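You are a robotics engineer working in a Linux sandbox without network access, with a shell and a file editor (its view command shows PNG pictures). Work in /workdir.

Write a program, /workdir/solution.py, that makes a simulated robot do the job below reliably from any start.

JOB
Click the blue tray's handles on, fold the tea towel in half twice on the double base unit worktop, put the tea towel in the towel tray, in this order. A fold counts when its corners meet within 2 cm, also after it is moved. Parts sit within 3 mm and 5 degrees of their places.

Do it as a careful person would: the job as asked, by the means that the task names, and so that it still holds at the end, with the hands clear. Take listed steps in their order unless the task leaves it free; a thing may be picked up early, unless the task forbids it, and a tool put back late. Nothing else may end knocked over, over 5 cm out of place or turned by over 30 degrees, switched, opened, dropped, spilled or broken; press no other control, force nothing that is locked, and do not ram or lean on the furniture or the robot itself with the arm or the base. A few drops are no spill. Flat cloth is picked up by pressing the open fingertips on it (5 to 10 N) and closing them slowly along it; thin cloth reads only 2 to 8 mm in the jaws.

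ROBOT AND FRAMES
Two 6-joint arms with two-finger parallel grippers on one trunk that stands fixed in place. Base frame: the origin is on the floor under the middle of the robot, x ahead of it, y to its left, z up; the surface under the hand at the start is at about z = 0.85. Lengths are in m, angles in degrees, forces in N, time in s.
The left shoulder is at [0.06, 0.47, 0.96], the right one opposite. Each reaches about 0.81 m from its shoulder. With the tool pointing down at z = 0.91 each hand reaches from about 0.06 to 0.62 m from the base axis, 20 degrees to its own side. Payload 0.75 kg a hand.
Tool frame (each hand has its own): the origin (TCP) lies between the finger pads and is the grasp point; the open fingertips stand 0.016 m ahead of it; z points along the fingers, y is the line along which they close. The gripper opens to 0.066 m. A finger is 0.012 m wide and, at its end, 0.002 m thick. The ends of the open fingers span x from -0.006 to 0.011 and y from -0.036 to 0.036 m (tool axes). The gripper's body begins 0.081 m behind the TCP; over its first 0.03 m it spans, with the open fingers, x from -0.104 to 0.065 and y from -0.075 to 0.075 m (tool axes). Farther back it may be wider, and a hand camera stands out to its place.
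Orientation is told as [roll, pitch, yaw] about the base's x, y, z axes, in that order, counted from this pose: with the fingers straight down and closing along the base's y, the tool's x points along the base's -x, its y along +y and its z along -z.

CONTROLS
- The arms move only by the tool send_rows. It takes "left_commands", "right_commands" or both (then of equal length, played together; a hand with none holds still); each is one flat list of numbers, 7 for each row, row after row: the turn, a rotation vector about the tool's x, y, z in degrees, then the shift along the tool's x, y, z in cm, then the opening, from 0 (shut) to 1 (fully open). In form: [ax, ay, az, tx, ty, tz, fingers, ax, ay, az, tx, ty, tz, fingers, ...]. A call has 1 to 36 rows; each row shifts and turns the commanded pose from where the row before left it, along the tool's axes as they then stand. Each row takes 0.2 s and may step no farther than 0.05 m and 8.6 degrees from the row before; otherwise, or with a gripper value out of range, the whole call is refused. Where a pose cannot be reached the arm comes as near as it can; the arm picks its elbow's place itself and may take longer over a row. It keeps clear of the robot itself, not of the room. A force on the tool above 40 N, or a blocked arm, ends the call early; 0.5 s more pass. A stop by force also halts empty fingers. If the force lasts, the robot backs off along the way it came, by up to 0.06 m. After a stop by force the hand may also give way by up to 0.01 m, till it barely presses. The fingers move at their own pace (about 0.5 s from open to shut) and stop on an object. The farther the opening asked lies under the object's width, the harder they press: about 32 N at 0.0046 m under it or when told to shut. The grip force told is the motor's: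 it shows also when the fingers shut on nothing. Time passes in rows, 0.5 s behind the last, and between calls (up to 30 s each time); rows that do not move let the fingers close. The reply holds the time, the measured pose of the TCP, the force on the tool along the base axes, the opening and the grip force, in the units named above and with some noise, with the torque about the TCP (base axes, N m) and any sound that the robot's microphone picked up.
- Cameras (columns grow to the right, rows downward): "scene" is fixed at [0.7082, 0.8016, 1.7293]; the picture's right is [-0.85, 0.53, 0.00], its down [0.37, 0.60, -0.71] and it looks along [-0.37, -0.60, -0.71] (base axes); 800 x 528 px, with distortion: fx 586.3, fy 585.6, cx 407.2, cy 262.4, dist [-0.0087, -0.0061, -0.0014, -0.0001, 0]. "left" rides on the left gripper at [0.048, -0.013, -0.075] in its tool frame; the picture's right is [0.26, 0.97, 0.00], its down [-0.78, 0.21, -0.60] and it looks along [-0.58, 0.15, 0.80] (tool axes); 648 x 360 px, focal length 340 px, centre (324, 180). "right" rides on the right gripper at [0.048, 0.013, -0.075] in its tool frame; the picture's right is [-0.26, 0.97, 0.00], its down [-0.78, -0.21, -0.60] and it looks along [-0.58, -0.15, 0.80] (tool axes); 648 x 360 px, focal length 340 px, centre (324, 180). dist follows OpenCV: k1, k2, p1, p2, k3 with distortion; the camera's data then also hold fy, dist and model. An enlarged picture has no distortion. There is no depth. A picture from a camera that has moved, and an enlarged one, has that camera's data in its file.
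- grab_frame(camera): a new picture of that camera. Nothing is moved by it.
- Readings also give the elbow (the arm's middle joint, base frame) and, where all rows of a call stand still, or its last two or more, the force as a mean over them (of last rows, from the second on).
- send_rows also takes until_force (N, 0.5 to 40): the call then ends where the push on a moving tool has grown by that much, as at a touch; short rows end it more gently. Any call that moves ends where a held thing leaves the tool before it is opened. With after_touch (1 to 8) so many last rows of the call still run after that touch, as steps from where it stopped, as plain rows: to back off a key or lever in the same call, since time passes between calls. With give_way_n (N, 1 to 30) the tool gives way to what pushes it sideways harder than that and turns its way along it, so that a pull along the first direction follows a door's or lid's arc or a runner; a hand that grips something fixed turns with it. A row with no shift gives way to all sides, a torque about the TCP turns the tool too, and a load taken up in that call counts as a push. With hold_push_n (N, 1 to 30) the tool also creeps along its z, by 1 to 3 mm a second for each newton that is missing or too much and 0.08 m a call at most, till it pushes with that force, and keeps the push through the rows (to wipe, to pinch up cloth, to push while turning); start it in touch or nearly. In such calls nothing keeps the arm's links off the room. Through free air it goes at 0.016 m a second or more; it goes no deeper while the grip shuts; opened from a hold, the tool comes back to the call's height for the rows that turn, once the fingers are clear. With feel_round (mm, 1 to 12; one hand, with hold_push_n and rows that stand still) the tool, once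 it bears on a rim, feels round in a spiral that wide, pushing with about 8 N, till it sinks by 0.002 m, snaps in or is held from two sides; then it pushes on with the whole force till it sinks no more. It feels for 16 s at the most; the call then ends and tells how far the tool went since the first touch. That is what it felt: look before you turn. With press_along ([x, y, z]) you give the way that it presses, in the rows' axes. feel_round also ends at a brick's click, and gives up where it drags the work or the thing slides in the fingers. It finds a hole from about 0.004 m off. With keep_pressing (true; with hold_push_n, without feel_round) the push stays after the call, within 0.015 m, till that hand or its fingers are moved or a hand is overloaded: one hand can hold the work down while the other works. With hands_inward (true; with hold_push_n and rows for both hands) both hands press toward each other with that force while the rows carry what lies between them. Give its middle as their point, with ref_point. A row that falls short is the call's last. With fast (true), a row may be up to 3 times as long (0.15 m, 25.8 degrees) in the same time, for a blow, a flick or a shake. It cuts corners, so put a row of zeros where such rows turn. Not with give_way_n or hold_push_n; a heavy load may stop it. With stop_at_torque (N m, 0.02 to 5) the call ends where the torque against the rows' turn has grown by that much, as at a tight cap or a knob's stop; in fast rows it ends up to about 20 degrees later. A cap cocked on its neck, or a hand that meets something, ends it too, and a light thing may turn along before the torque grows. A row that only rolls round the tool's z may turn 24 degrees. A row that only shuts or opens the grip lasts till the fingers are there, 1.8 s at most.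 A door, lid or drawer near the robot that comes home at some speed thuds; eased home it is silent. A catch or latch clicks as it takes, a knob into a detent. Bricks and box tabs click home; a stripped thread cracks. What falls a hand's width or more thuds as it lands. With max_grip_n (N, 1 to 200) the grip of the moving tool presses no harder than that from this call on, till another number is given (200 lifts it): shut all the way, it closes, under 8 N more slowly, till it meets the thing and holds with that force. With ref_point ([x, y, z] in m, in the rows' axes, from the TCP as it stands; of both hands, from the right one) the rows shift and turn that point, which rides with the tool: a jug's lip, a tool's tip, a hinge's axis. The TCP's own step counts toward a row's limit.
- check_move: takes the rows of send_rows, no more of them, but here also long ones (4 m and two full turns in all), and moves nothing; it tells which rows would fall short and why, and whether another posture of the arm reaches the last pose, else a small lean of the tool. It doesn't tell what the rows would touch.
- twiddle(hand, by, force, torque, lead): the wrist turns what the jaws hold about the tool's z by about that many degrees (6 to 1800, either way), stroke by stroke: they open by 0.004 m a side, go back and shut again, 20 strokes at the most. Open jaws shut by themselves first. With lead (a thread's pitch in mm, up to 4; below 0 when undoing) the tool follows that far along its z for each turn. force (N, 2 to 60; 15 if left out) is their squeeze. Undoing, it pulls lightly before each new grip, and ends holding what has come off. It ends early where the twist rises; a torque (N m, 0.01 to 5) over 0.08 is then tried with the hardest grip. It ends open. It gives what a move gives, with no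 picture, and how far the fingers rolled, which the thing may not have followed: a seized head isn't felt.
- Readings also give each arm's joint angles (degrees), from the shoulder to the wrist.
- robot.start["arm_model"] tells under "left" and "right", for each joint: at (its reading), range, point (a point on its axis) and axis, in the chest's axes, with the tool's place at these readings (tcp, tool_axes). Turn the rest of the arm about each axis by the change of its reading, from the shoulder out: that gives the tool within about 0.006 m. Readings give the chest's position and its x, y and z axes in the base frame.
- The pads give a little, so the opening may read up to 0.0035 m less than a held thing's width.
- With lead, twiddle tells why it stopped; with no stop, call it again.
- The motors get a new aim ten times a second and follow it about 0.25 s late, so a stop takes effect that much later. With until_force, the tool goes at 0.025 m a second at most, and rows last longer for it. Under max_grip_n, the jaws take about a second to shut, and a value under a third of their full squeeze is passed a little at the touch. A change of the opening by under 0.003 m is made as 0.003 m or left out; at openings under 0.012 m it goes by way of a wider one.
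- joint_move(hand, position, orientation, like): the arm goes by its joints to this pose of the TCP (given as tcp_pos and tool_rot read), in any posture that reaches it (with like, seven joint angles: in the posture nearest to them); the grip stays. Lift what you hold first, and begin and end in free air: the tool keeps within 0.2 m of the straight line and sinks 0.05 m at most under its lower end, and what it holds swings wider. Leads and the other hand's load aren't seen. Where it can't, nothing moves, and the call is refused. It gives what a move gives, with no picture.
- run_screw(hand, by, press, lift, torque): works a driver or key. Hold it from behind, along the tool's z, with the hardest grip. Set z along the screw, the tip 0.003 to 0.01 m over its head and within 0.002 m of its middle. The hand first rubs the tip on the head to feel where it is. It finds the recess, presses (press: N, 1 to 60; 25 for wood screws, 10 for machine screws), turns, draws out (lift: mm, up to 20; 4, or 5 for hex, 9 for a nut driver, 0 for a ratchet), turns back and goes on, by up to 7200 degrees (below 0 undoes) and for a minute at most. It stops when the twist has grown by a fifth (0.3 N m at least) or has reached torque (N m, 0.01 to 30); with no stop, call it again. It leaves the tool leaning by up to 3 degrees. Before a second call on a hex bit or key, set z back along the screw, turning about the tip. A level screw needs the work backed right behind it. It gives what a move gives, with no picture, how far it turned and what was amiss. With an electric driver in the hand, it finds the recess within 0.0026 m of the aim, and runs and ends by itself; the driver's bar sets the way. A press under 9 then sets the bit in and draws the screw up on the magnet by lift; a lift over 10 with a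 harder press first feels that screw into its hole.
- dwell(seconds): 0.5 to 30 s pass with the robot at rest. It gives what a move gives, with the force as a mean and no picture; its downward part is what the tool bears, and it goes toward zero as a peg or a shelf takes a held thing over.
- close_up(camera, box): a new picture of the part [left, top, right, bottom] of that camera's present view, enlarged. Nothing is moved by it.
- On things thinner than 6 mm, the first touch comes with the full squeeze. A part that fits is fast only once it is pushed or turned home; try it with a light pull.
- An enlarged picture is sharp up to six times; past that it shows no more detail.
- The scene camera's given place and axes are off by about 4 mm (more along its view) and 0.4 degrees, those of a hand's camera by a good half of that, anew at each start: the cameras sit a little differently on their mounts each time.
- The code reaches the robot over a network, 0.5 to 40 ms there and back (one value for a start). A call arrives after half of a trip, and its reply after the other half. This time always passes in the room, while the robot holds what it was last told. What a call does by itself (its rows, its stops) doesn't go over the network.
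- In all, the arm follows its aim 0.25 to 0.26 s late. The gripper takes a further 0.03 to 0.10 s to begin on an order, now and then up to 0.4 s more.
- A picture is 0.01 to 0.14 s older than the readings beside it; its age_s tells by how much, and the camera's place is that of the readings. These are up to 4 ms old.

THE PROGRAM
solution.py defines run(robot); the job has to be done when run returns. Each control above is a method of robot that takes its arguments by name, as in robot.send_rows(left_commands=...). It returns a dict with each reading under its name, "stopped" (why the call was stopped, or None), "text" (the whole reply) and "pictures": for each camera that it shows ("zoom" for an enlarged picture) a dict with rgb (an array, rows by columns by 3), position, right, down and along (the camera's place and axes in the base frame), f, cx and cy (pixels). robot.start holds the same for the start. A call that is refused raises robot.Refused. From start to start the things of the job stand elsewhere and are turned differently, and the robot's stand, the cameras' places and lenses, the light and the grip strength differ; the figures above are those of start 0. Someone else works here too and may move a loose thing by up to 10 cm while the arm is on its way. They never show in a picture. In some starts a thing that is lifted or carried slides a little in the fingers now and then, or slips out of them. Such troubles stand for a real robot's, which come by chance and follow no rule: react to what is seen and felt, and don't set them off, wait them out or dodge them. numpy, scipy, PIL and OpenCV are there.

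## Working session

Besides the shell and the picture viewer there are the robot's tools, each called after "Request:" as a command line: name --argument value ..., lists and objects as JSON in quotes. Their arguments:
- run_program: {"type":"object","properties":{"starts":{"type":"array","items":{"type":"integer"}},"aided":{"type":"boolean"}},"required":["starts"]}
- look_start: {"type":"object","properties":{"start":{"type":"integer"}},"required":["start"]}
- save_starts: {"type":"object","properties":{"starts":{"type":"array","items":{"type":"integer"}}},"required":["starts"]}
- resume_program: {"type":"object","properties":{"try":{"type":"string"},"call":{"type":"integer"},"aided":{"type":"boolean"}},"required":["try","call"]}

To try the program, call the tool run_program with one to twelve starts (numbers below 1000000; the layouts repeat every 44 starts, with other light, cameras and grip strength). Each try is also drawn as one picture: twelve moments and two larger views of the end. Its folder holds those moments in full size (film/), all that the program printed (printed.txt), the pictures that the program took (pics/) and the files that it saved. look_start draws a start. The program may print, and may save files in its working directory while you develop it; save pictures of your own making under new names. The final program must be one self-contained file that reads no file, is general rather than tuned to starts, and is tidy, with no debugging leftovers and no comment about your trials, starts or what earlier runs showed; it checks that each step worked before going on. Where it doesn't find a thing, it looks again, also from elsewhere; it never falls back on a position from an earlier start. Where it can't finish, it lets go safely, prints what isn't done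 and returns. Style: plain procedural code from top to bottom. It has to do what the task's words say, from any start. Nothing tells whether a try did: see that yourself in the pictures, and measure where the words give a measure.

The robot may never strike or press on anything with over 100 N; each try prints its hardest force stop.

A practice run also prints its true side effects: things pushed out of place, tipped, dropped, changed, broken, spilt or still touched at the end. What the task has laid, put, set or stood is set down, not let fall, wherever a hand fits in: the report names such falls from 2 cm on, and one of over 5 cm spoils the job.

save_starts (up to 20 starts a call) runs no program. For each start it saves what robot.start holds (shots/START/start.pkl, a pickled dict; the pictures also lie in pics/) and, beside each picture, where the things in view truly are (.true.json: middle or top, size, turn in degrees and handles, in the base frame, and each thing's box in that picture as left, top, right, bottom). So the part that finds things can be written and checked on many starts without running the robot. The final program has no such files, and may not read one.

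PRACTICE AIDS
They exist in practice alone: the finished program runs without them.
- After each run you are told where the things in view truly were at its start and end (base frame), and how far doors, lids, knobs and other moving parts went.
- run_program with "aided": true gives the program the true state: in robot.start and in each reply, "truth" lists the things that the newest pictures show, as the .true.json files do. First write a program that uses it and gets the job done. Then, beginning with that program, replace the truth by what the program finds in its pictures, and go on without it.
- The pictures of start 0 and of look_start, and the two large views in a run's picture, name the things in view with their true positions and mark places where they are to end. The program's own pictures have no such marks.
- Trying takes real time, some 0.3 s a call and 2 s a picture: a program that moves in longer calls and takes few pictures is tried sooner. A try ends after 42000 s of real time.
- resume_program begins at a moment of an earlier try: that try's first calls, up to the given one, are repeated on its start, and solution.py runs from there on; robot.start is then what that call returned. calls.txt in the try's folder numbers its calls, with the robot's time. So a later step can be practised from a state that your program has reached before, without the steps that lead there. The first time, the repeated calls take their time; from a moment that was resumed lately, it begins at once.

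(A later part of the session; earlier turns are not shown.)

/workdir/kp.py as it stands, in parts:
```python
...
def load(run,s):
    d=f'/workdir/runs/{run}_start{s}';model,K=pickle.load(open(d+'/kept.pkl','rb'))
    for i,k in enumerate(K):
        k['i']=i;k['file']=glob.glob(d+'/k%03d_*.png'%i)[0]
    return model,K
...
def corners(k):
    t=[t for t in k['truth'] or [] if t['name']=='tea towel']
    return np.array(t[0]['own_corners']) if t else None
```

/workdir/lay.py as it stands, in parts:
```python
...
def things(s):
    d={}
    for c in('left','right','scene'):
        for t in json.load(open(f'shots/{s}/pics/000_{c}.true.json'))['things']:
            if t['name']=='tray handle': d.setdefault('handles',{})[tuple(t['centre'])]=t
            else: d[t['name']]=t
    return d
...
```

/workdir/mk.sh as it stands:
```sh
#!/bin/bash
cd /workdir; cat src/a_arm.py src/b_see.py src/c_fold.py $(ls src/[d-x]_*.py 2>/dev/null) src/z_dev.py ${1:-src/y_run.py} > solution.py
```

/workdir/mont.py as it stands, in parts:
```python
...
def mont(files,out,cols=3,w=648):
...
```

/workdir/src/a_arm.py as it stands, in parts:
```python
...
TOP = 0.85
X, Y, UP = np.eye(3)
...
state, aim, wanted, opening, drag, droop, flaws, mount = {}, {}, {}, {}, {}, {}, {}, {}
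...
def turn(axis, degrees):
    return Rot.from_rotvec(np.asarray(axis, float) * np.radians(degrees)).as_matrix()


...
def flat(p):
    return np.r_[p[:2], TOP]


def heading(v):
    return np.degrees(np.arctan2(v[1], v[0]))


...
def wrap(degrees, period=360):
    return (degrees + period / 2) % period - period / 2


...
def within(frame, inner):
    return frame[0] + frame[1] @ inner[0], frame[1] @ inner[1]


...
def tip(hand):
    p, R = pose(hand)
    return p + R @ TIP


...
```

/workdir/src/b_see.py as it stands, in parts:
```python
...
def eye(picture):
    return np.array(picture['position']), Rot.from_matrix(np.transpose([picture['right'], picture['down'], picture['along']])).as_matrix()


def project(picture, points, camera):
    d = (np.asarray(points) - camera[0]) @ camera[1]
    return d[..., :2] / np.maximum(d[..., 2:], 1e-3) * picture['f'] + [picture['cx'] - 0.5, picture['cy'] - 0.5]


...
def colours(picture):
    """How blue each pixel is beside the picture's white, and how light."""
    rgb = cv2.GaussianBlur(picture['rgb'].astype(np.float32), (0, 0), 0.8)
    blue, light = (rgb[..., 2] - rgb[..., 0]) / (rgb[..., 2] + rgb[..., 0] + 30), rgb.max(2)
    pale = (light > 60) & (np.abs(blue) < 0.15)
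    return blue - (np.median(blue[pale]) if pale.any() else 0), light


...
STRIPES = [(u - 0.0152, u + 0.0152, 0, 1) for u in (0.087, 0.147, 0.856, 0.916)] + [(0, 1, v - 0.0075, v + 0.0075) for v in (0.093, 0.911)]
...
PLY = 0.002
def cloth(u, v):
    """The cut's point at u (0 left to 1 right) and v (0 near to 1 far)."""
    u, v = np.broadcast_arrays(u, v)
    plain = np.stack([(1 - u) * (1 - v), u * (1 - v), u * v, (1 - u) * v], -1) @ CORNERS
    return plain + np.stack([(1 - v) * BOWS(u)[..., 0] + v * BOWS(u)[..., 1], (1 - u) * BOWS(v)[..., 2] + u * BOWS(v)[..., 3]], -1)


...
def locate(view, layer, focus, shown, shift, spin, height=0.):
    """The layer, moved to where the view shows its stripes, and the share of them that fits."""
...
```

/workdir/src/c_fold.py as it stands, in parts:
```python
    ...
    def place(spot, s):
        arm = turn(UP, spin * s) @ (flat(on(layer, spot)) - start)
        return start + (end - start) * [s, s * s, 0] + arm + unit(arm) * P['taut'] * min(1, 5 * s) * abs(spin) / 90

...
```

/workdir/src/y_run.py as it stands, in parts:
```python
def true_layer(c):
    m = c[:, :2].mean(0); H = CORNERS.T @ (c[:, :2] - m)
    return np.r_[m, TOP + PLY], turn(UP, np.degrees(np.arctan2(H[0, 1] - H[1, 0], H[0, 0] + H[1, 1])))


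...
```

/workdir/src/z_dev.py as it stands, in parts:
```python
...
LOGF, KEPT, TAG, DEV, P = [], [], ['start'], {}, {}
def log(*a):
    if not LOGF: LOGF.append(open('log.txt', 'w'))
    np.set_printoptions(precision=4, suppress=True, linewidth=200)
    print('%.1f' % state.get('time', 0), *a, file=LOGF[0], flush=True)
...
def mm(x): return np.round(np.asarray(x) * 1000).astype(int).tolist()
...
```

View /workdir/v/m.jpg

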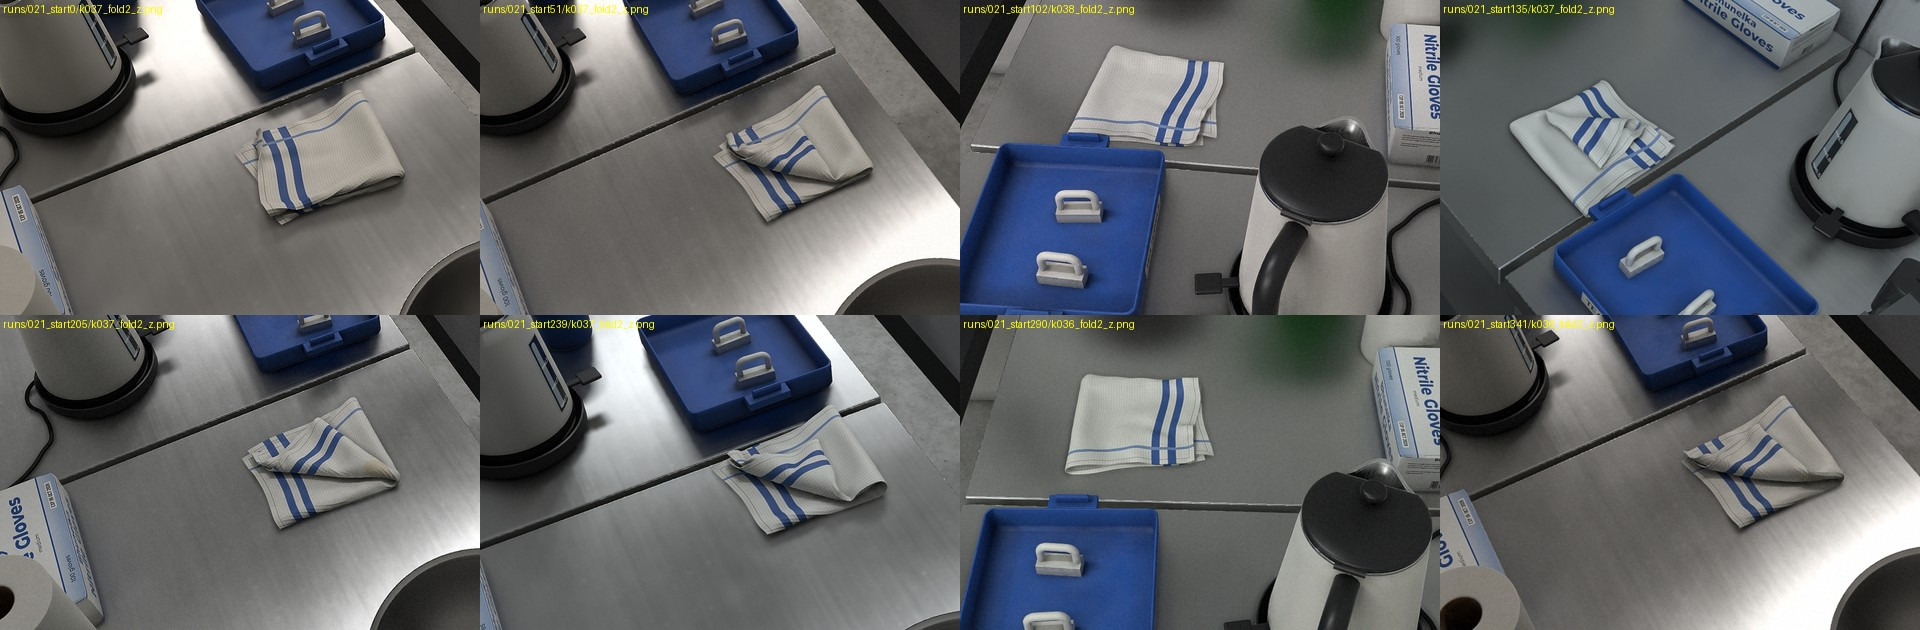

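```bash
cd /workdir; ./mk.sh; cat > t_land.py <<'E'
import sys,numpy as np,kp,solution as S
run=sys.argv[1]
for s in sys.argv[2:]:
    model,K=kp.load(run,s);S.state['arm_model']=model;print('==',s)
    last=None
    for k in K:
        if k['tag'] in('scooped','hover1','down','open','fold1','scooped2','hover2','fold2') and k['cam']=='zoom':
            S.state.update(k['state']);S.flaws.update(k['flaws']);c=kp.corners(k)+k['offset']
            if k['tag'] in('scooped','scooped2'): last=c;two=k['tag']=='scooped2'
            T={h:S.tip(h) for h in S.HANDS}
            if not two:
                print('%8s'%k['tag'],*['| %s low %s tip-low %s cor-tip %s'%(h[0],S.mm(c[3-i]-last[3-i])[:2],S.mm(T[h]-c[3-i]),S.mm(c[i]-T[h]) if k['tag']!='fold1' else S.mm(c[i]-c[3-i])) for i,h in enumerate(S.HANDS)]) if k['tag']!='scooped' else None
            last=c
E
python3 t_land.py 021 0 51 102 135 205 239 290 341 | cut -c1-190
```

```text
== 0
  hover1 | l low [0, 0] tip-low [-56, -5, 37] cor-tip [2, 12, 16] | r low [0, 0] tip-low [-67, 29, 38] cor-tip [1, -8, 19]
    down | l low [6, -2] tip-low [-32, -5, 9] cor-tip [1, 12, 16] | r low [6, 0] tip-low [-45, 26, 8] cor-tip [0, -8, 18]
    open | l low [0, 1] tip-low [-32, -4, 8] cor-tip [8, 9, 18] | r low [-1, 0] tip-low [-44, 25, 5] cor-tip [5, 2, 24]
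   fold1 | l low [0, 0] tip-low [-333, 2, 239] cor-tip [-7, 7, 0] | r low [0, -1] tip-low [-322, -405, 257] cor-tip [-19, 14, 1]
== 51
  hover1 | l low [-1, 0] tip-low [-54, -4, 37] cor-tip [1, 12, 14] | r low [1, 0] tip-low [-69, 29, 36] cor-tip [1, -3, 18]
    down | l low [0, -1] tip-low [-30, -4, 12] cor-tip [1, 13, 14] | r low [4, 0] tip-low [-42, 26, 9] cor-tip [1, -2, 18]
    open | l low [0, 0] tip-low [-28, -5, 12] cor-tip [7, 15, 7] | r low [0, 0] tip-low [-42, 26, 8] cor-tip [6, 2, 20]
   fold1 | l low [0, 0] tip-low [-389, 92, 240] cor-tip [-12, 11, 1] | r low [0, 0] tip-low [-377, -316, 257] cor-tip [-17, 17, 1]
== 102
  hover1 | l low [-1, 0] tip-low [-57, -3, 38] cor-tip [1, 15, 10] | r low [2, 0] tip-low [-67, 33, 40] cor-tip [0, -8, 22]
    down | l low [1, 1] tip-low [-29, -4, 6] cor-tip [2, 15, 11] | r low [7, 3] tip-low [-48, 29, 5] cor-tip [-1, -8, 22]
    open | l low [-1, 0] tip-low [-27, -4, 6] cor-tip [9, 15, 5] | r low [-6, -2] tip-low [-40, 31, 5] cor-tip [4, -2, 21]
   fold1 | l low [0, 0] tip-low [-331, -19, 238] cor-tip [-15, 11, 1] | r low [4, -1] tip-low [-314, -427, 259] cor-tip [-18, 18, 3]
== 135
  hover1 | l low [2, 0] tip-low [-62, -7, 40] cor-tip [2, 11, 15] | r low [-2, 0] tip-low [-68, 27, 37] cor-tip [0, -5, 2]
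    down | l low [2, 0] tip-low [-32, -3, 12] cor-tip [1, 11, 15] | r low [0, 0] tip-low [-36, 25, 9] cor-tip [0, -5, 2]
    open | l low [0, 0] tip-low [-31, -2, 12] cor-tip [6, 7, 15] | r low [0, 0] tip-low [-35, 26, 7] cor-tip [3, -7, 5]
   fold1 | l low [0, 0] tip-low [-329, 11, 238] cor-tip [-10, 8, 0] | r low [0, 0] tip-low [-309, -397, 261] cor-tip [-28, 17, 4]
== 205
  hover1 | l low [0, 0] tip-low [-55, -3, 39] cor-tip [0, 12, 14] | r low [0, 0] tip-low [-69, 30, 38] cor-tip [1, -4, 18]
    down | l low [6, -1] tip-low [-32, -4, 9] cor-tip [0, 13, 14] | r low [3, 0] tip-low [-44, 26, 7] cor-tip [1, -4, 18]
    open | l low [1, 0] tip-low [-32, -4, 6] cor-tip [8, 12, 17] | r low [0, -1] tip-low [-42, 26, 4] cor-tip [5, 1, 22]
   fold1 | l low [13, 0] tip-low [-355, 84, 238] cor-tip [-10, 9, 1] | r low [-3, 0] tip-low [-316, -318, 257] cor-tip [-21, 17, 1]
== 239
  hover1 | l low [0, 0] tip-low [-56, -3, 36] cor-tip [1, 14, 15] | r low [0, 0] tip-low [-66, 28, 36] cor-tip [0, -8, 18]
    down | l low [0, 0] tip-low [-25, -6, 11] cor-tip [0, 15, 15] | r low [1, -1] tip-low [-38, 28, 10] cor-tip [-3, -9, 18]
    open | l low [0, 0] tip-low [-26, -6, 11] cor-tip [5, 14, 17] | r low [0, 0] tip-low [-39, 27, 9] cor-tip [3, 2, 20]
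   fold1 | l low [0, 0] tip-low [-385, 7, 241] cor-tip [-2, 10, 0] | r low [0, 0] tip-low [-369, -400, 258] cor-tip [-9, 17, 2]
== 290
  hover1 | l low [0, 0] tip-low [-54, 0, 38] cor-tip [2, 11, 18] | r low [0, 0] tip-low [-70, 28, 39] cor-tip [1, 0, 24]
    down | l low [7, -2] tip-low [-31, -3, 10] cor-tip [1, 11, 18] | r low [0, -1] tip-low [-41, 27, 7] cor-tip [0, -1, 23]
    open | l low [0, 1] tip-low [-29, -3, 9] cor-tip [8, 9, 19] | r low [0, 0] tip-low [-40, 28, 6] cor-tip [2, 1, 24]
   fold1 | l low [1, 0] tip-low [-342, 66, 237] cor-tip [-5, 9, 0] | r low [-1, 0] tip-low [-308, -334, 263] cor-tip [-18, 16, 5]
== 341
  hover1 | l low [-1, 0] tip-low [-64, -3, 40] cor-tip [1, 11, 19] | r low [1, 1] tip-low [-75, 29, 36] cor-tip [0, -6, 20]
    down | l low [0, -1] tip-low [-32, -3, 9] cor-tip [-1, 12, 18] | r low [3, -2] tip-low [-41, 25, 11] cor-tip [0, -6, 20]
    open | l low [0, 0] tip-low [-31, -4, 9] cor-tip [2, 9, 21] | r low [0, 0] tip-low [-41, 26, 11] cor-tip [5, 0, 19]
   fold1 | l low [0, 0] tip-low [-377, 110, 243] cor-tip [-4, 9, 0] | r low [0, 0] tip-low [-360, -291, 263] cor-tip [-16, 14, 1]
```

```bash
cd /workdir; cat > t_l2.py <<'E'
import sys,numpy as np,cv2,kp,solution as S,mont
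fs=[]
for s in sys.argv[2:]:
    model,K=kp.load(sys.argv[1],s);S.state['arm_model']=model
    sc=[k for k in K if k['tag']=='scooped2'][0];S.state.update(sc['state']);S.flaws.update(sc['flaws']);T={h:S.tip(h) for h in S.HANDS}
    edge=__import__('lay').things(int(s)%44)['double base unit worktop']['top'][0]-0.35+sc['offset'][0]
    for k in [k for k in K if k['tag']=='take2' and k['cam']=='left']+[[k for k in K if k['tag']=='turned'][-1],sc]:
        p=kp.pic(k);z=1 if k['cam']=='left' else 3
        im=cv2.resize(np.clip((p['rgb'][...,::-1]/255.)**0.7*255,0,255).astype(np.uint8),None,fx=z,fy=z,interpolation=cv2.INTER_CUBIC)
        for h in S.HANDS:
            for d in np.arange(-0.03,0.011,0.005):
                u=S.project(p,np.array([edge+d,T[h][1],0.854]),k['camera']);cv2.circle(im,tuple(np.int32((u+.5)*z)),3 if abs(d)<1e-4 else 1,(0,0,255),-1)
        if z>1:
            u=np.int32((S.project(p,(T['left']+T['right'])/2,k['camera'])+.5)*z);x0=np.clip(u[0]-400,0,im.shape[1]-800);y0=np.clip(u[1]-222,0,im.shape[0]-444);im=im[y0:y0+444,x0:x0+800]
        fs.append('v/l%s_%s.png'%(s,k['tag']));cv2.imwrite(fs[-1],im)
mont.mont(fs,'v/m.jpg',3,640)
E
python3 t_l2.py 021 0 51 205
```

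```text
(no output)
```

View /workdir/v/m.jpg

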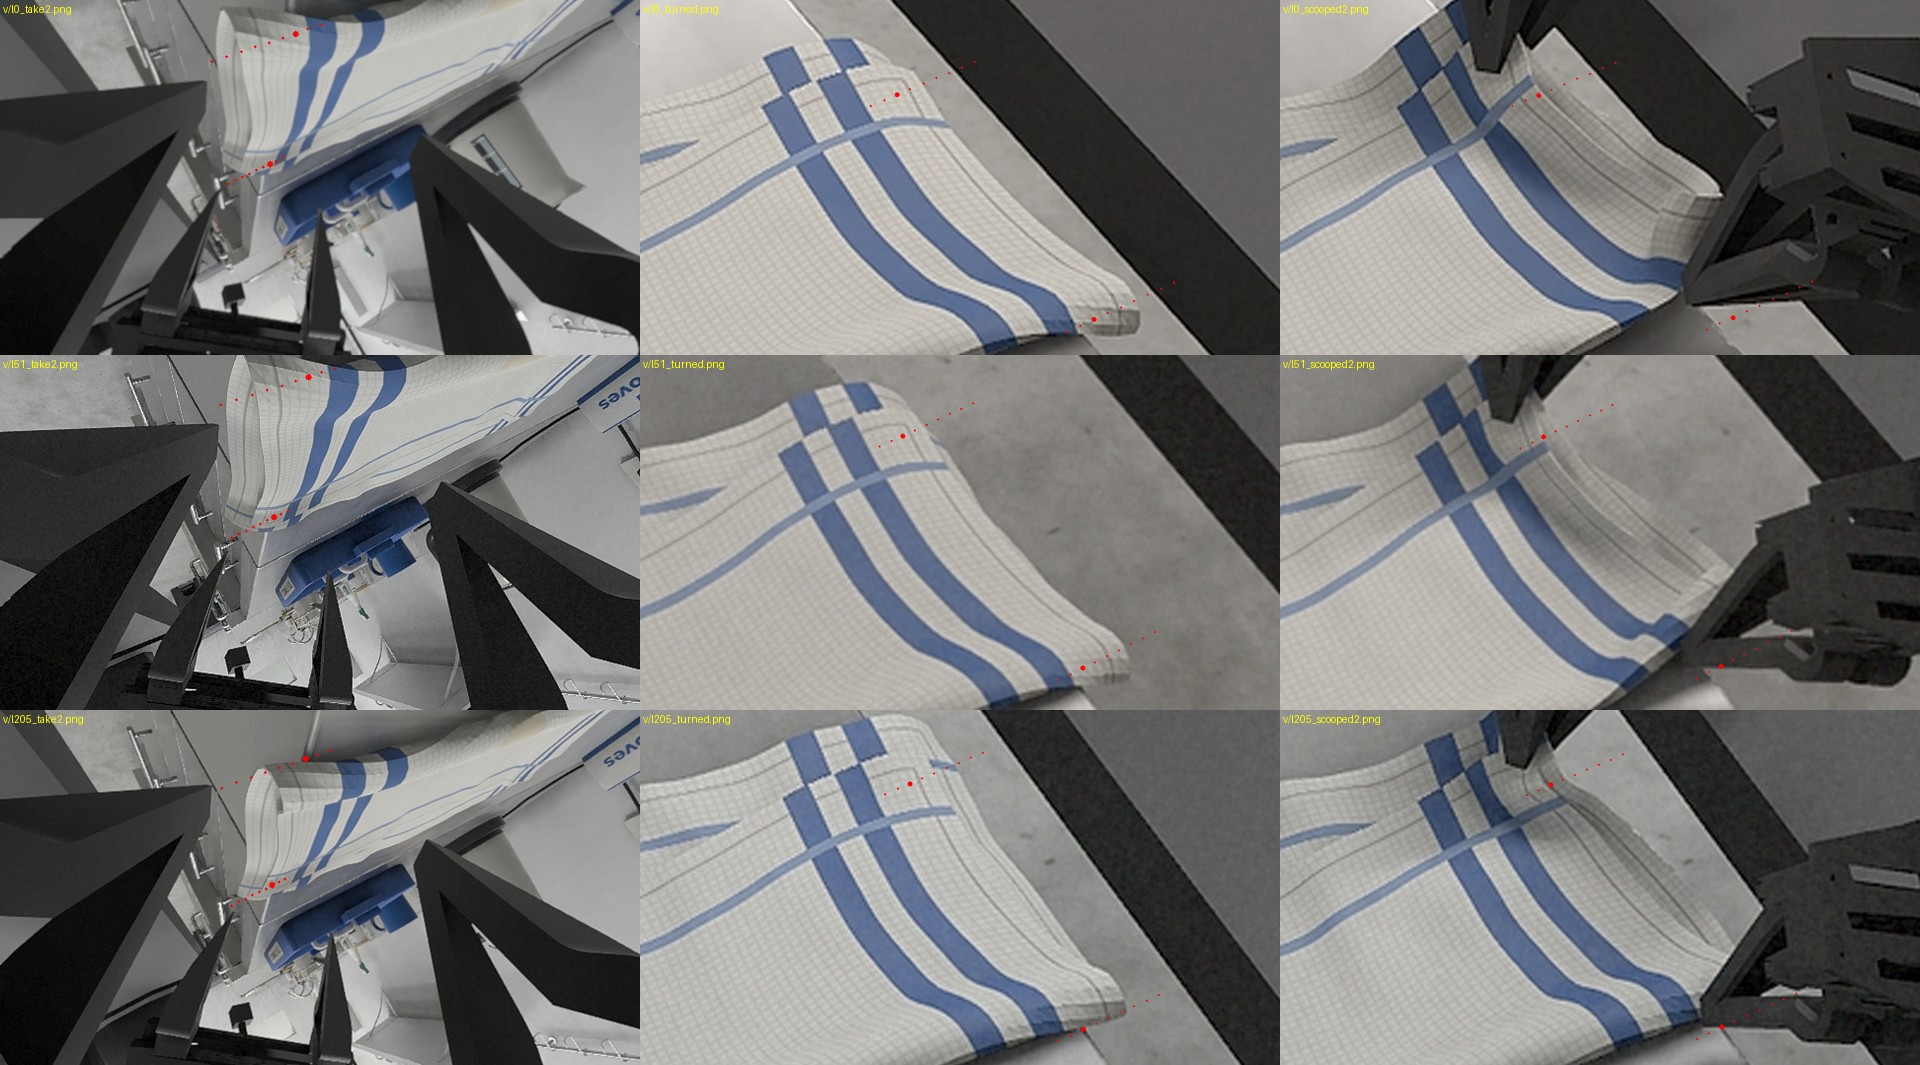

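```bash
cd /workdir; cp -r src src_021; cat > src/bb_find.py <<'E'


# ---------------------------------------------------------------- finding things
# A thing's shape is a list of convex parts, each given by its corners; its origin is the middle of its foot.

def block(xs, ys, zs):
    return np.array([[x, y, z] for x in xs for y in ys for z in zs])


def tray_shape():
    corners = [[i * (0.1062 + 0.0115 * np.cos(t)), j * (0.0935 + 0.0115 * np.sin(t)), z]
               for i in (1, -1) for j in (1, -1) for t in np.linspace(0, np.pi / 2, 4) for z in (0.001, 0.0396)]
    ledge = block([0.1157, 0.1377], [-0.03, 0.03], [0.0285, LEDGE])
    tongue = np.vstack([block([0.1252, 0.1308], [-0.02, 0.02], [LEDGE, 0.049]), block([0.1267, 0.1293], [-0.0185, 0.0185], [TONGUE_TOP])])
    return [np.array(corners)] + [part * [side, 1, 1] for side in (1, -1) for part in (ledge, tongue)]


def handle_shape():
    bend = [(0.0117 + 0.0093 * np.cos(t), 0.0329 + 0.0093 * np.sin(t), t) for t in np.linspace(0, np.pi / 2, 3)]
    half = [(0.021, 0.016, 0)] + bend
    t = np.linspace(0, 2 * np.pi, 12, endpoint=False)
    rings = [[0, y, z] + 0.0046 * np.c_[np.sin(t), np.cos(t) * np.cos(a), np.cos(t) * np.sin(a)]
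             for y, z, a in half + [(-y, z, np.pi - a) for y, z, a in half[::-1]]]
    return [block([-0.01, 0.01], [-0.0265, 0.0265], [0, 0.016])] + [np.vstack(pair) for pair in zip(rings, rings[1:])]


def stripe_shape():
    pieces = []
    for u0, u1, v0, v1 in STRIPES:
        u, v = (np.linspace(a, b, 11 if b - a == 1 else 2) for a, b in ((u0, u1), (v0, v1)))
        pieces += [cloth(*np.meshgrid(u[i:i + 2], v[j:j + 2])).reshape(4, 2) @ np.eye(2, 3) for i in range(len(u) - 1) for j in range(len(v) - 1)]
    return pieces


FLOOR, LEDGE, TONGUE_TOP, TONGUE_OUT = 0.004, 0.04, 0.052, 0.128
TRAY, HANDLE, TOWEL = tray_shape(), handle_shape(), stripe_shape()
CELL = 0.002


def shadow(points, place):
    """The spots of the worktop that the points hide from a camera at the place."""
    return place[:2] + (points - place)[:, :2] * (place[2] - TOP) / np.maximum(place[2] - points[:, 2:], 0.005)


def placed(shape, frame):
    return [frame[0] + part @ frame[1].T for part in shape]


def from_above(view, values, middle, radius):
    """The picture's values on a grid of the worktop: rows go along x, columns along y."""
    steps = np.arange(-round(radius / CELL), round(radius / CELL) + 1) * CELL
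    pixels = project(view[0], flat(middle) + np.stack(np.meshgrid(steps, steps, [0], indexing='ij'), -1)[:, :, 0], view[1])
    return cv2.remap(np.float32(values), np.float32(pixels), None, cv2.INTER_LINEAR)


def drawn(view, parts, middle, radius):
    """The cells of such a grid that the parts cover."""
    half = round(radius / CELL)
    cover = np.zeros((2 * half + 1,) * 2, np.float32)
    for part in parts:
        cells = (shadow(part, view[1][0]) - middle[:2])[:, ::-1] / CELL + half
        cv2.fillConvexPoly(cover, cv2.convexHull(np.int32(cells * 16)), 1, shift=4)
    return cover


def search(view, evidence, shape, size, middle, yaws):
    """For each yaw the pose at which the shape covers the most evidence, the best first."""
    found = []
    for yaw in yaws:
        cover = drawn(view, placed(shape, (middle, turn(UP, yaw))), middle, size)
        score = cv2.filter2D(evidence, -1, cover, borderType=cv2.BORDER_CONSTANT)
        cell = np.array(np.unravel_index(score.argmax(), score.shape))
        found.append((score.max() / cover.sum(), score.max(), (middle + np.r_[cell - len(score) // 2, 0] * CELL, turn(UP, yaw))))
    return [(share, frame) for share, _, frame in sorted(found, key=lambda one: -one[1])]


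def outline(shape, frame, place, step):
    """Points of the shape's outline as seen from the place, and the way that it runs at each, in the shape's axes."""
    hulls, points, runs, owners = [], [], [], []
    for owner, part in enumerate(shape):
        spots = np.float32(shadow(frame[0] + part @ frame[1].T, place))
        order = cv2.convexHull(spots, returnPoints=False)[:, 0]
        hulls.append(spots[order])
        for a, b in zip(part[order], np.roll(part[order], -1, 0)):
            count = round(np.linalg.norm(b - a) / step)
            points += [a + (b - a) * (i + 0.5) / count for i in range(count)]
            runs += [b - a] * count
            owners += [owner] * count
    points, runs = np.array(points), np.array(runs)
    spots, free = shadow(frame[0] + points @ frame[1].T, place), np.ones(len(points), bool)
    for owner, hull in enumerate(hulls):
        side, off = np.roll(hull, -1, 0) - hull, spots[:, None] - hull
        free &= ((side[:, 0] * off[..., 1] - side[:, 1] * off[..., 0]).min(1) <= 0) | (np.array(owners) == owner)
    return points[free], runs[free]


def borders(rgb, pixels, normals, reach, blue_inside):
    """How far along each outward normal the nearest border between deep blue and grey lies, or nan."""
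    steps = np.arange(-reach - 3, reach + 3.1, 0.5)
    lines = cv2.remap(rgb, np.float32(pixels[:, None] + steps[:, None] * normals[:, None]), None, cv2.INTER_LINEAR, borderMode=cv2.BORDER_REPLICATE)
    blue = (lines[..., 2] - lines[..., 0]) / (lines[..., 2] + lines[..., 0] + 25)
    inner, outer = np.s_[:, :-12], np.s_[:, 12:]
    deep, grey = (inner, outer) if blue_inside else (outer, inner)
    change = np.linalg.norm(lines[:, 2:] - lines[:, :-2], axis=2)
    before, here, after = change[:, 4:-6], change[:, 5:-5], change[:, 6:-4]
    fits = (blue[deep] > 0.25) & (blue[deep] - blue[grey] > 0.14) & (lines.max(2)[grey] > 45) & (here >= before) & (here > after) & (here > 5)
    merit = fits * np.sqrt(here) * np.exp(-0.5 * (steps[6:-6] / reach) ** 2)
    offsets = steps[6:-6] + 0.25 * (before - after) / np.minimum(before - 2 * here + after, -1e-6)
    return np.where(fits.any(1), offsets[np.arange(len(pixels)), merit.argmax(1)], np.nan)


def fit_outline(view, shape, frame, spread, pivot=np.zeros(3)):
    """Shift and turn the frame about its pivot, by about the spread, till the shape's outline fits the picture.

    Gives the frame and the share of the outline in view that fits."""
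    picture, camera = view
    rgb = cv2.GaussianBlur(np.float32(picture['rgb']), (0, 0), 0.7)
    scale = picture['f'] / np.linalg.norm(frame[0] + frame[1] @ pivot - camera[0])

    def moved(change):
        R = Rot.from_rotvec(change[3:] * spread[3:]).as_matrix()
        return within(frame, (change[:3] * spread[:3] + pivot - R @ pivot, R))

    def seen(points, change):
        return project(picture, placed([points], moved(change))[0], camera)

    change = np.zeros(6)
    for reach in np.geomspace(max(4, 2.5 * spread[:3].max() * scale), 3, 6).round():
        points, runs = outline(shape, moved(change), camera[0], 0.003 if shape is TRAY else 0.0015)
        pixels = seen(points, change)
        inside = ((pixels > 4) & (pixels < np.array(rgb.shape[1::-1]) - 5)).all(1)
        if inside.sum() < 15:
            return frame, 0.
        points, pixels = points[inside], pixels[inside]
        normals = (seen(points + 0.01 * runs[inside], change) - pixels)[:, ::-1] * [-1, 1]
        normals /= np.linalg.norm(normals, axis=1, keepdims=True) + 1e-12
        offsets = borders(rgb, pixels, normals, reach, shape is TRAY)
        found = np.isfinite(offsets)

        def off(change):
            return (((seen(points, change) - pixels) * normals).sum(1) - offsets)[found]

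        def misfit(change):
            miss = off(change) / max(0.7, reach / 5)
            return np.r_[np.sign(miss) * np.sqrt(np.log1p(miss ** 2) * 0.5), change]

        change = least_squares(misfit, change, max_nfev=15).x
    dev_outline(view, shape, moved(change), (pixels + offsets[:, None] * normals)[found], np.sum(np.abs(off(change)) < 1.5) / len(points))  #DEV
    return moved(change), np.sum(np.abs(off(change)) < 1.5) / len(points)


def spread_of(shift, spin, height=1e-6, tilt=1e-4):
    return np.r_[shift, shift, height, np.radians([tilt, tilt, spin])]


def blue_or_grey(view, middle, radius):
    """From above: 1 where the picture is deep blue, -1 where it is grey, 0 where it is too dark to tell."""
    blue, light = colours(view[0])
    return from_above(view, np.clip((blue - 0.2) / 0.08, -1, 1) * (light > 25), middle, radius)


def spot_towel(view, middle, radius):
    blue, light = colours(view[0])
    stripes = from_above(view, np.clip(blue, 0, 0.3) * (light > 30), middle, radius)
    stripes = cv2.morphologyEx(stripes, cv2.MORPH_TOPHAT, np.ones((9, 9)))
    return search(view, stripes - cv2.GaussianBlur(stripes, (0, 0), 6), TOWEL, 0.25, flat(middle) + PLY * UP, range(-45, 46, 3))[0][1]


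def spot_tray(view, middle, radius):
    return search(view, blue_or_grey(view, middle, radius), TRAY, 0.22, flat(middle), range(-180, 0, 4))[0][1]


def fit_tray(view, guess):
    fits = [fit_outline(view, TRAY, (guess[0], turn(UP, spin) @ guess[1]), spread_of(0.007, 3)) for spin in (0, 90)]
    return max(fits, key=lambda fit: fit[1])


def loose_handles(view, tray):
    """The handles that stand in the tray."""
    floor = drawn(view, placed([block([-0.115, 0.115], [-0.102, 0.102], [FLOOR, LEDGE])], tray), tray[0], 0.22)
    for seat in seats(tray):
        floor *= 1 - cv2.dilate(drawn(view, placed(HANDLE, seat), tray[0], 0.22), np.ones((3, 3)))
    evidence, handles = np.where(floor, -blue_or_grey(view, tray[0], 0.22), -0.3), []
    for _ in range(2):
        share, guess = search(view, np.float32(evidence), HANDLE, 0.08, tray[0] + FLOOR * UP, range(0, 180, 6))[0]
        handle, fitting = fit_outline(view, HANDLE, guess, spread_of(0.003, 5))
        log('   handle', round(share, 2), round(fitting, 2))  #DEV
        if share > 0.4 and fitting > 0.4:
            handles.append(handle)
        evidence = np.where(cv2.dilate(drawn(view, placed(HANDLE, handle), tray[0], 0.22), np.ones((3, 3))), -0.3, evidence)
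    return handles


def seats(tray):
    return [within(tray, (np.array([side * TONGUE_OUT, 0, LEDGE]), np.eye(3))) for side in (1, -1)]
E
cat >> src/z_dev.py <<'E'
def dev_outline(view, shape, frame, marks, share):
    im = np.array(view[0]['rgb'][..., ::-1])
    for u in marks: cv2.circle(im, (int(round(u[0])), int(round(u[1]))), 1, (0, 255, 0), -1)
    for u in project(view[0], placed([outline(shape, frame, view[1][0], 0.002)[0]], frame)[0], view[1]):
        if np.abs(u).max() < 3000: cv2.circle(im, (int(round(u[0])), int(round(u[1]))), 1, (0, 0, 255), -1)
    cv2.putText(im, '%.2f' % share, (5, im.shape[0] - 8), 0, 0.7, (0, 255, 0), 2)
    DEV['n'] = DEV.get('n', 0) + 1; DEV['im'] = im
    if KEPT: cv2.imwrite('o%03d_%s_%d.jpg' % (len(KEPT) - 1, TAG[0], DEV['n']), im)
E
cat > mk.sh <<'E'
#!/bin/bash
cd /workdir; cat src/a_arm.py src/b_see.py src/bb_find.py src/c_fold.py $(ls src/[d-x]_*.py 2>/dev/null) src/z_dev.py ${1:-src/y_run.py} > solution.py
E
./mk.sh; cat > t_find.py <<'E'
import sys,pickle,time,numpy as np,cv2,lay,solution as S
S.dev_draw=lambda *a:None;S.log=lambda *a:print(*a,end='')
ims=[]
for s in (map(int,sys.argv[1:]) if sys.argv[1:] else range(44)):
    st=pickle.load(open(f'shots/{s}/start.pkl','rb'));p=st['pictures']['scene'];T=lay.things(s);t0=time.time()
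    K=np.array([[p['f'],0,p['cx']],[0,p.get('fy',p['f']),p['cy']],[0,0,1]]);K2=K.copy();K2[1,1]=p['f']
    p=dict(p,rgb=cv2.undistort(p['rgb'],K,np.array(p['dist']),None,K2));view=p,S.eye(p)
    tw=S.spot_towel(view,np.array([0.48,0.08,0]),0.42);c=np.array(T['tea towel']['own_corners']);true=S.true_layer(c)
    t2,sh=S.locate(view,tw,np.zeros(2),S.everywhere,0.008,2)
    print(s,'towel',S.mm(tw[0]-true[0])[:2],round(S.heading(tw[1][:,0])-S.heading(true[1][:,0]),1),S.mm(t2[0]-true[0])[:2],round(S.heading(t2[1][:,0])-S.heading(true[1][:,0]),1),round(sh,2),end=' | ')
    tr=S.spot_tray(view,np.array([0.42,-0.3,0]),0.38);tt=T['towel tray'];t3,sh=S.fit_tray(view,tr)
    print('tray',S.mm(tr[0]-tt['centre'])[:2],round(S.wrap(S.heading(tr[1][:,0])-tt['yaw'],180)),S.mm(t3[0]-tt['centre'])[:2],round(S.wrap(S.heading(t3[1][:,0])-tt['yaw'],180),1),round(sh,2),end=' |')
    for h in S.loose_handles(view,t3):
        u=min(T['handles'].values(),key=lambda u:np.linalg.norm(u['centre']-h[0]));print('',S.mm(h[0]-u['centre']-t3[0]+tt['centre'])[:2],round(S.wrap(S.heading(h[1][:,0])-u['yaw'],180)),end='')
    print(' %.1fs'%(time.time()-t0))
E
python3 t_find.py
```

```text
0 towel [4, 2] -0.8 [3, 2] -0.4 1.0 | tray [5, 12] -1 [6, 0] 0.1 0.4 |   handle 0.76 0.57   handle 0.18 0.54 [-1, -1] -1 1.8s
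1 towel [-3, -8] -0.9 [-3, -7] 0.0 1.0 | tray [0, -1] 0 [-1, -9] 0.2 0.53 |   handle 0.74 0.64   handle 0.88 0.17 [1, 0] 1 1.7s
2 towel [2, 4] -0.8 [2, 3] 0.1 1.0 | tray [3, 9] -2 [4, -1] 0.1 0.44 |   handle 0.9 0.67   handle 0.43 0.0 [0, 2] -1 1.6s
3 towel [-10, -4] -1.2 [-10, -4] -1.0 1.0 | tray [-12, 10] -1 [-13, 8] -1.8 0.42 |   handle 0.83 0.68   handle 0.58 0.52 [0, -13] -3 [1, -13] 1 1.7s
4 towel [3, 2] -0.3 [3, 1] 0.2 0.97 | tray [3, 1] -1 [3, 2] -0.3 0.76 |   handle 0.93 0.24   handle 0.91 1.0 [0, -1] 0 1.5s
5 towel [-5, 11] -0.3 [-6, 10] -0.1 0.98 | tray [-1, 34] -5 [2, 52] -0.1 0.25 |   handle 0.8 0.64   handle 0.54 0.56 [-4, -37] 2 [-3, -38] 1 1.6s
6 towel [2, 8] -0.1 [2, 7] -0.1 0.97 | tray [-4, 4] -1 [-2, 3] -0.5 0.95 |   handle 0.93 1.0   handle 0.78 0.79 [-1, 1] -1 [-1, 0] 0 1.5s
7 towel [2, 7] -1.2 [2, 7] -0.2 1.0 | tray [6, 24] -2 [3, 6] -0.2 0.41 |   handle 0.82 0.79   handle 0.56 0.0 [1, 1] 0 1.5s
8 towel [-1, -2] -0.9 [0, -1] 0.3 0.93 | tray [0, 2] -1 [0, 0] -0.5 0.44 |   handle 1.0 0.0   handle 0.86 1.0 [1, 0] 0 1.6s
9 towel [-7, 1] 0.5 [-6, 2] 0.0 1.0 | tray [-12, 9] -2 [-10, 0] -0.3 0.79 |   handle 0.77 0.68   handle 0.35 0.59 [0, -1] -1 1.6s
10 towel [-1, 0] -0.3 [-2, 1] -0.3 1.0 | tray [3, 26] -5 [9, 20] 82.6 0.06 |   handle 0.96 0.0   handle 0.84 0.02 1.8s
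11 towel [-10, 6] 0.4 [-11, 6] 0.3 1.0 | tray [-5, 8] 3 [-10, 5] 0.2 0.46 |   handle 0.97 0.18   handle 0.94 0.1 1.7s
12 towel [-9, -13] -0.5 [-9, -12] 0.2 1.0 | tray [-2, -12] -1 [-6, -11] 0.7 0.58 |   handle 1.0 0.18   handle 0.97 0.21 1.7s
13 towel [-7, -3] -1.0 [-8, -2] -0.3 1.0 | tray [-6, -5] 0 [-7, -8] -0.7 0.77 |   handle 0.88 0.7   handle 0.49 0.64 [-1, 0] -2 [0, 1] 0 1.6s
14 towel [1, 5] -0.9 [1, 5] 0.6 0.9 | tray [2, 8] -1 [6, 7] -0.2 0.58 |   handle 0.86 0.96   handle 0.72 0.95 [-3, -1] 0 [-3, -1] -1 1.8s
15 towel [7, -2] -1.2 [7, -3] -0.1 1.0 | tray [10, -8] 0 [9, -6] -0.1 0.78 |   handle 0.88 1.0   handle 0.78 0.95 [-1, 1] 0 [-1, -1] 0 1.5s
16 towel [-4, 6] 1.9 [-4, 5] 1.7 1.0 | tray [-3, 1] 2 [-2, 4] 0.0 0.82 |   handle 0.91 0.73   handle 0.77 0.74 [-1, 0] 0 [-1, 0] -1 1.2s
17 towel [-1, -10] -0.8 [-1, -11] 0.5 1.0 | tray [-1, -13] -1 [2, -12] 0.4 0.67 |   handle 0.92 0.71   handle 0.85 1.0 [-3, 0] 0 [-2, 0] 0 1.3s
18 towel [-3, 5] 0.5 [-3, 4] 0.7 0.98 | tray [-2, 1] 1 [-1, 4] 0.4 0.76 |   handle 0.89 0.69   handle 0.84 0.75 [-1, -1] 0 [-1, -2] 0 1.4s
19 towel [2, 4] -0.8 [2, 3] -0.1 1.0 | tray [7, 17] -3 [2, 8] -1.8 0.29 |   handle 0.81 0.4   handle 0.53 0.0 1.5s
20 towel [1, 2] -0.5 [1, 2] -0.3 1.0 | tray [-4, 1] -1 [-2, -1] -0.7 0.79 |   handle 0.92 0.92   handle 0.82 0.88 [-1, 1] -2 [-3, 1] -2 1.5s
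21 towel [6, -1] -0.2 [6, 0] -0.1 1.0 | tray [6, 13] 1 [6, -4] -0.1 0.5 |   handle 0.85 0.61   handle 0.32 0.55 [-1, 0] 0 1.6s
22 towel [-5, 20] -0.0 [-5, 18] 0.3 1.0 | tray [-6, 8] 2 [-5, 12] 0.0 0.86 |   handle 0.93 0.68   handle 0.85 0.73 [-1, 0] 0 [-1, -1] 1 1.5s
23 towel [-4, 8] 0.6 [-4, 8] 0.5 1.0 | tray [-9, 10] 0 [-5, 6] -0.1 0.23 |   handle 0.81 0.76   handle 0.76 0.55 [1, 1] 1 [0, 2] 0 1.6s
24 towel [-5, -5] 0.9 [-4, -6] 0.4 1.0 | tray [-4, -7] 1 [-2, -5] 0.3 0.55 |   handle 1.0 0.0   handle 0.92 0.89 [-1, -1] 0 1.6s
25 towel [1, 0] -0.9 [0, 0] 0.2 0.96 | tray [-1, 0] -1 [1, 0] 0.3 0.72 |   handle 0.88 0.9   handle 0.77 0.78 [-1, -1] 0 [-1, -1] 1 1.7s
26 towel [-2, 5] 0.9 [0, 5] -0.1 0.92 | tray [-4, 5] 0 [-4, 8] -0.8 0.65 |   handle 0.91 0.97   handle 0.77 0.95 [0, -2] -1 [0, -2] -1 1.7s
27 towel [1, -1] -0.7 [2, -1] 0.0 1.0 | tray [5, -3] 0 [2, 1] 0.3 0.48 |   handle 0.94 0.04   handle 0.83 0.88 [1, 1] 0 1.5s
28 towel [-15, 5] 1.5 [-15, 3] 1.3 1.0 | tray [-16, -2] 2 [-12, -1] 0.1 0.53 |   handle 0.91 0.73   handle 0.84 0.81 [-2, 0] 0 [0, -1] 0 1.6s
29 towel [6, -8] -0.3 [6, -8] -0.1 1.0 | tray [4, -9] 0 [7, -6] -0.3 0.41 |   handle 0.83 0.99   handle 0.83 0.97 [-3, 1] -1 [-3, 0] 0 1.7s
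30 towel [-1, -2] 0.1 [-1, -2] 0.2 1.0 | tray [0, 8] 0 [0, -1] -0.5 0.79 |   handle 0.73 0.78   handle 0.25 0.6 [-1, -2] 0 1.7s
31 towel [-3, -6] 0.3 [-2, -5] -0.2 1.0 | tray [-7, -8] -2 [-7, -5] -0.2 0.76 |   handle 0.88 0.97   handle 0.84 0.98 [0, -1] -1 [1, 0] 0 1.6s
32 towel [1, -4] 0.2 [0, -4] 0.3 0.88 | tray [2, -10] 1 [1, -4] 0.3 0.67 |   handle 0.89 0.7   handle 0.83 0.72 [-1, 0] 0 [-1, 0] 1 1.5s
33 towel [1, 1] 0.9 [1, 1] 0.1 0.97 | tray [1, 0] 1 [1, 1] 0.2 0.77 |   handle 0.93 0.83   handle 0.89 0.6 [-2, 0] 0 [-2, 0] 0 1.8s
34 towel [4, -1] -0.1 [3, -1] -0.2 1.0 | tray [2, 14] 0 [2, -4] -0.1 0.27 |   handle 1.0 0.0   handle 0.85 0.48 [0, 3] 0 1.7s
35 towel [-6, -5] 1.7 [-5, -7] 3.2 0.89 | tray [-4, -3] 0 [-3, -4] 0.3 0.63 |   handle 0.8 0.96   handle 0.79 1.0 [-1, 2] 0 [-2, 3] 1 1.8s
36 towel [-2, 3] 1.2 [-1, 2] 0.6 0.96 | tray [-3, 1] 0 [-1, 3] 0.3 0.81 |   handle 0.93 0.7   handle 0.81 0.72 [0, -2] 1 [0, -2] 0 1.6s
37 towel [-1, 2] -0.7 [-2, 2] -0.7 1.0 | tray [-4, 18] -3 [0, 23] 0.0 0.24 |   handle 0.88 0.46   handle 0.58 0.35 [-3, -22] 1 1.5s
38 towel [1, 14] 1.6 [2, 14] 0.8 0.97 | tray [-1, 9] -1 [2, 11] -0.5 0.78 |   handle 0.91 0.74   handle 0.79 0.74 [0, -1] 0 [0, -2] -1 1.6s
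39 towel [9, -7] -0.9 [9, -7] -0.2 0.91 | tray [6, -3] 1 [10, -3] -0.3 0.5 |   handle 0.89 0.99   handle 0.71 0.95 [-3, -1] 0 [-4, -2] 0 1.7s
40 towel [9, 2] 1.5 [9, 3] 0.8 1.0 | tray [11, 3] 1 [12, 4] 0.8 0.62 |   handle 0.9 0.94   handle 0.84 0.89 [-2, 0] -2 [-2, 0] -1 1.6s
41 towel [5, 7] 0.8 [5, 7] 0.8 1.0 | tray [3, 1] -2 [8, 3] 0.4 0.58 |   handle 0.9 0.73   handle 0.73 0.99 [-3, 1] 0 [-2, 0] 0 1.5s
42 towel [5, -6] 0.5 [5, -7] 0.4 1.0 | tray [4, -10] 0 [6, -6] 1.1 0.68 |   handle 0.91 0.66   handle 0.8 0.71 [-1, 2] 1 [-2, 2] 2 1.7s
43 towel [-2, 13] -0.2 [-2, 13] -0.3 1.0 | tray [-2, 21] 0 [-2, 15] -0.7 0.63 |   handle 0.78 0.66   handle 0.46 0.67 [-1, 1] -1 [0, 0] 0 1.6s
```

```bash
cd /workdir; cat > t_find2.py <<'E'
import sys,pickle,time,numpy as np,cv2,lay,solution as S,mont
S.dev_draw=lambda *a:None;S.log=lambda *a:None
fs=[]
for s in map(int,sys.argv[1:]):
    st=pickle.load(open(f'shots/{s}/start.pkl','rb'));p=st['pictures']['scene'];T=lay.things(s);tt=T['towel tray']
    K=np.array([[p['f'],0,p['cx']],[0,p.get('fy',p['f']),p['cy']],[0,0,1]]);u=S.project(p,np.array(tt['centre']),S.eye(p));z=2.2;f=p['f']*z;cx,cy=240+(p['cx']-u[0])*z,180+(p['cy']-u[1])*z
    m=cv2.initUndistortRectifyMap(K,np.array(p['dist']),None,np.array([[f,0,cx-.5],[0,f,cy-.5],[0,0,1]]),(480,360),cv2.CV_32FC1)
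    p=dict(p,rgb=cv2.remap(p['rgb'],*m,cv2.INTER_CUBIC),f=f,cx=cx,cy=cy);view=p,S.eye(p)
    tr=S.spot_tray(view,np.array([0.42,-0.3,0]),0.38);t3,sh=S.fit_tray(view,tr);S.fit_outline(view,S.TRAY,t3,S.spread_of(0.001,0.5))
    fs.append('v/t%d.png'%s);cv2.imwrite(fs[-1],S.DEV['im'])
mont.mont(fs,'v/m.jpg',4,480)
E
python3 t_find2.py 5 10 37 23 0 3 34 19 7 21 11 12
```

```text
(no output)
```

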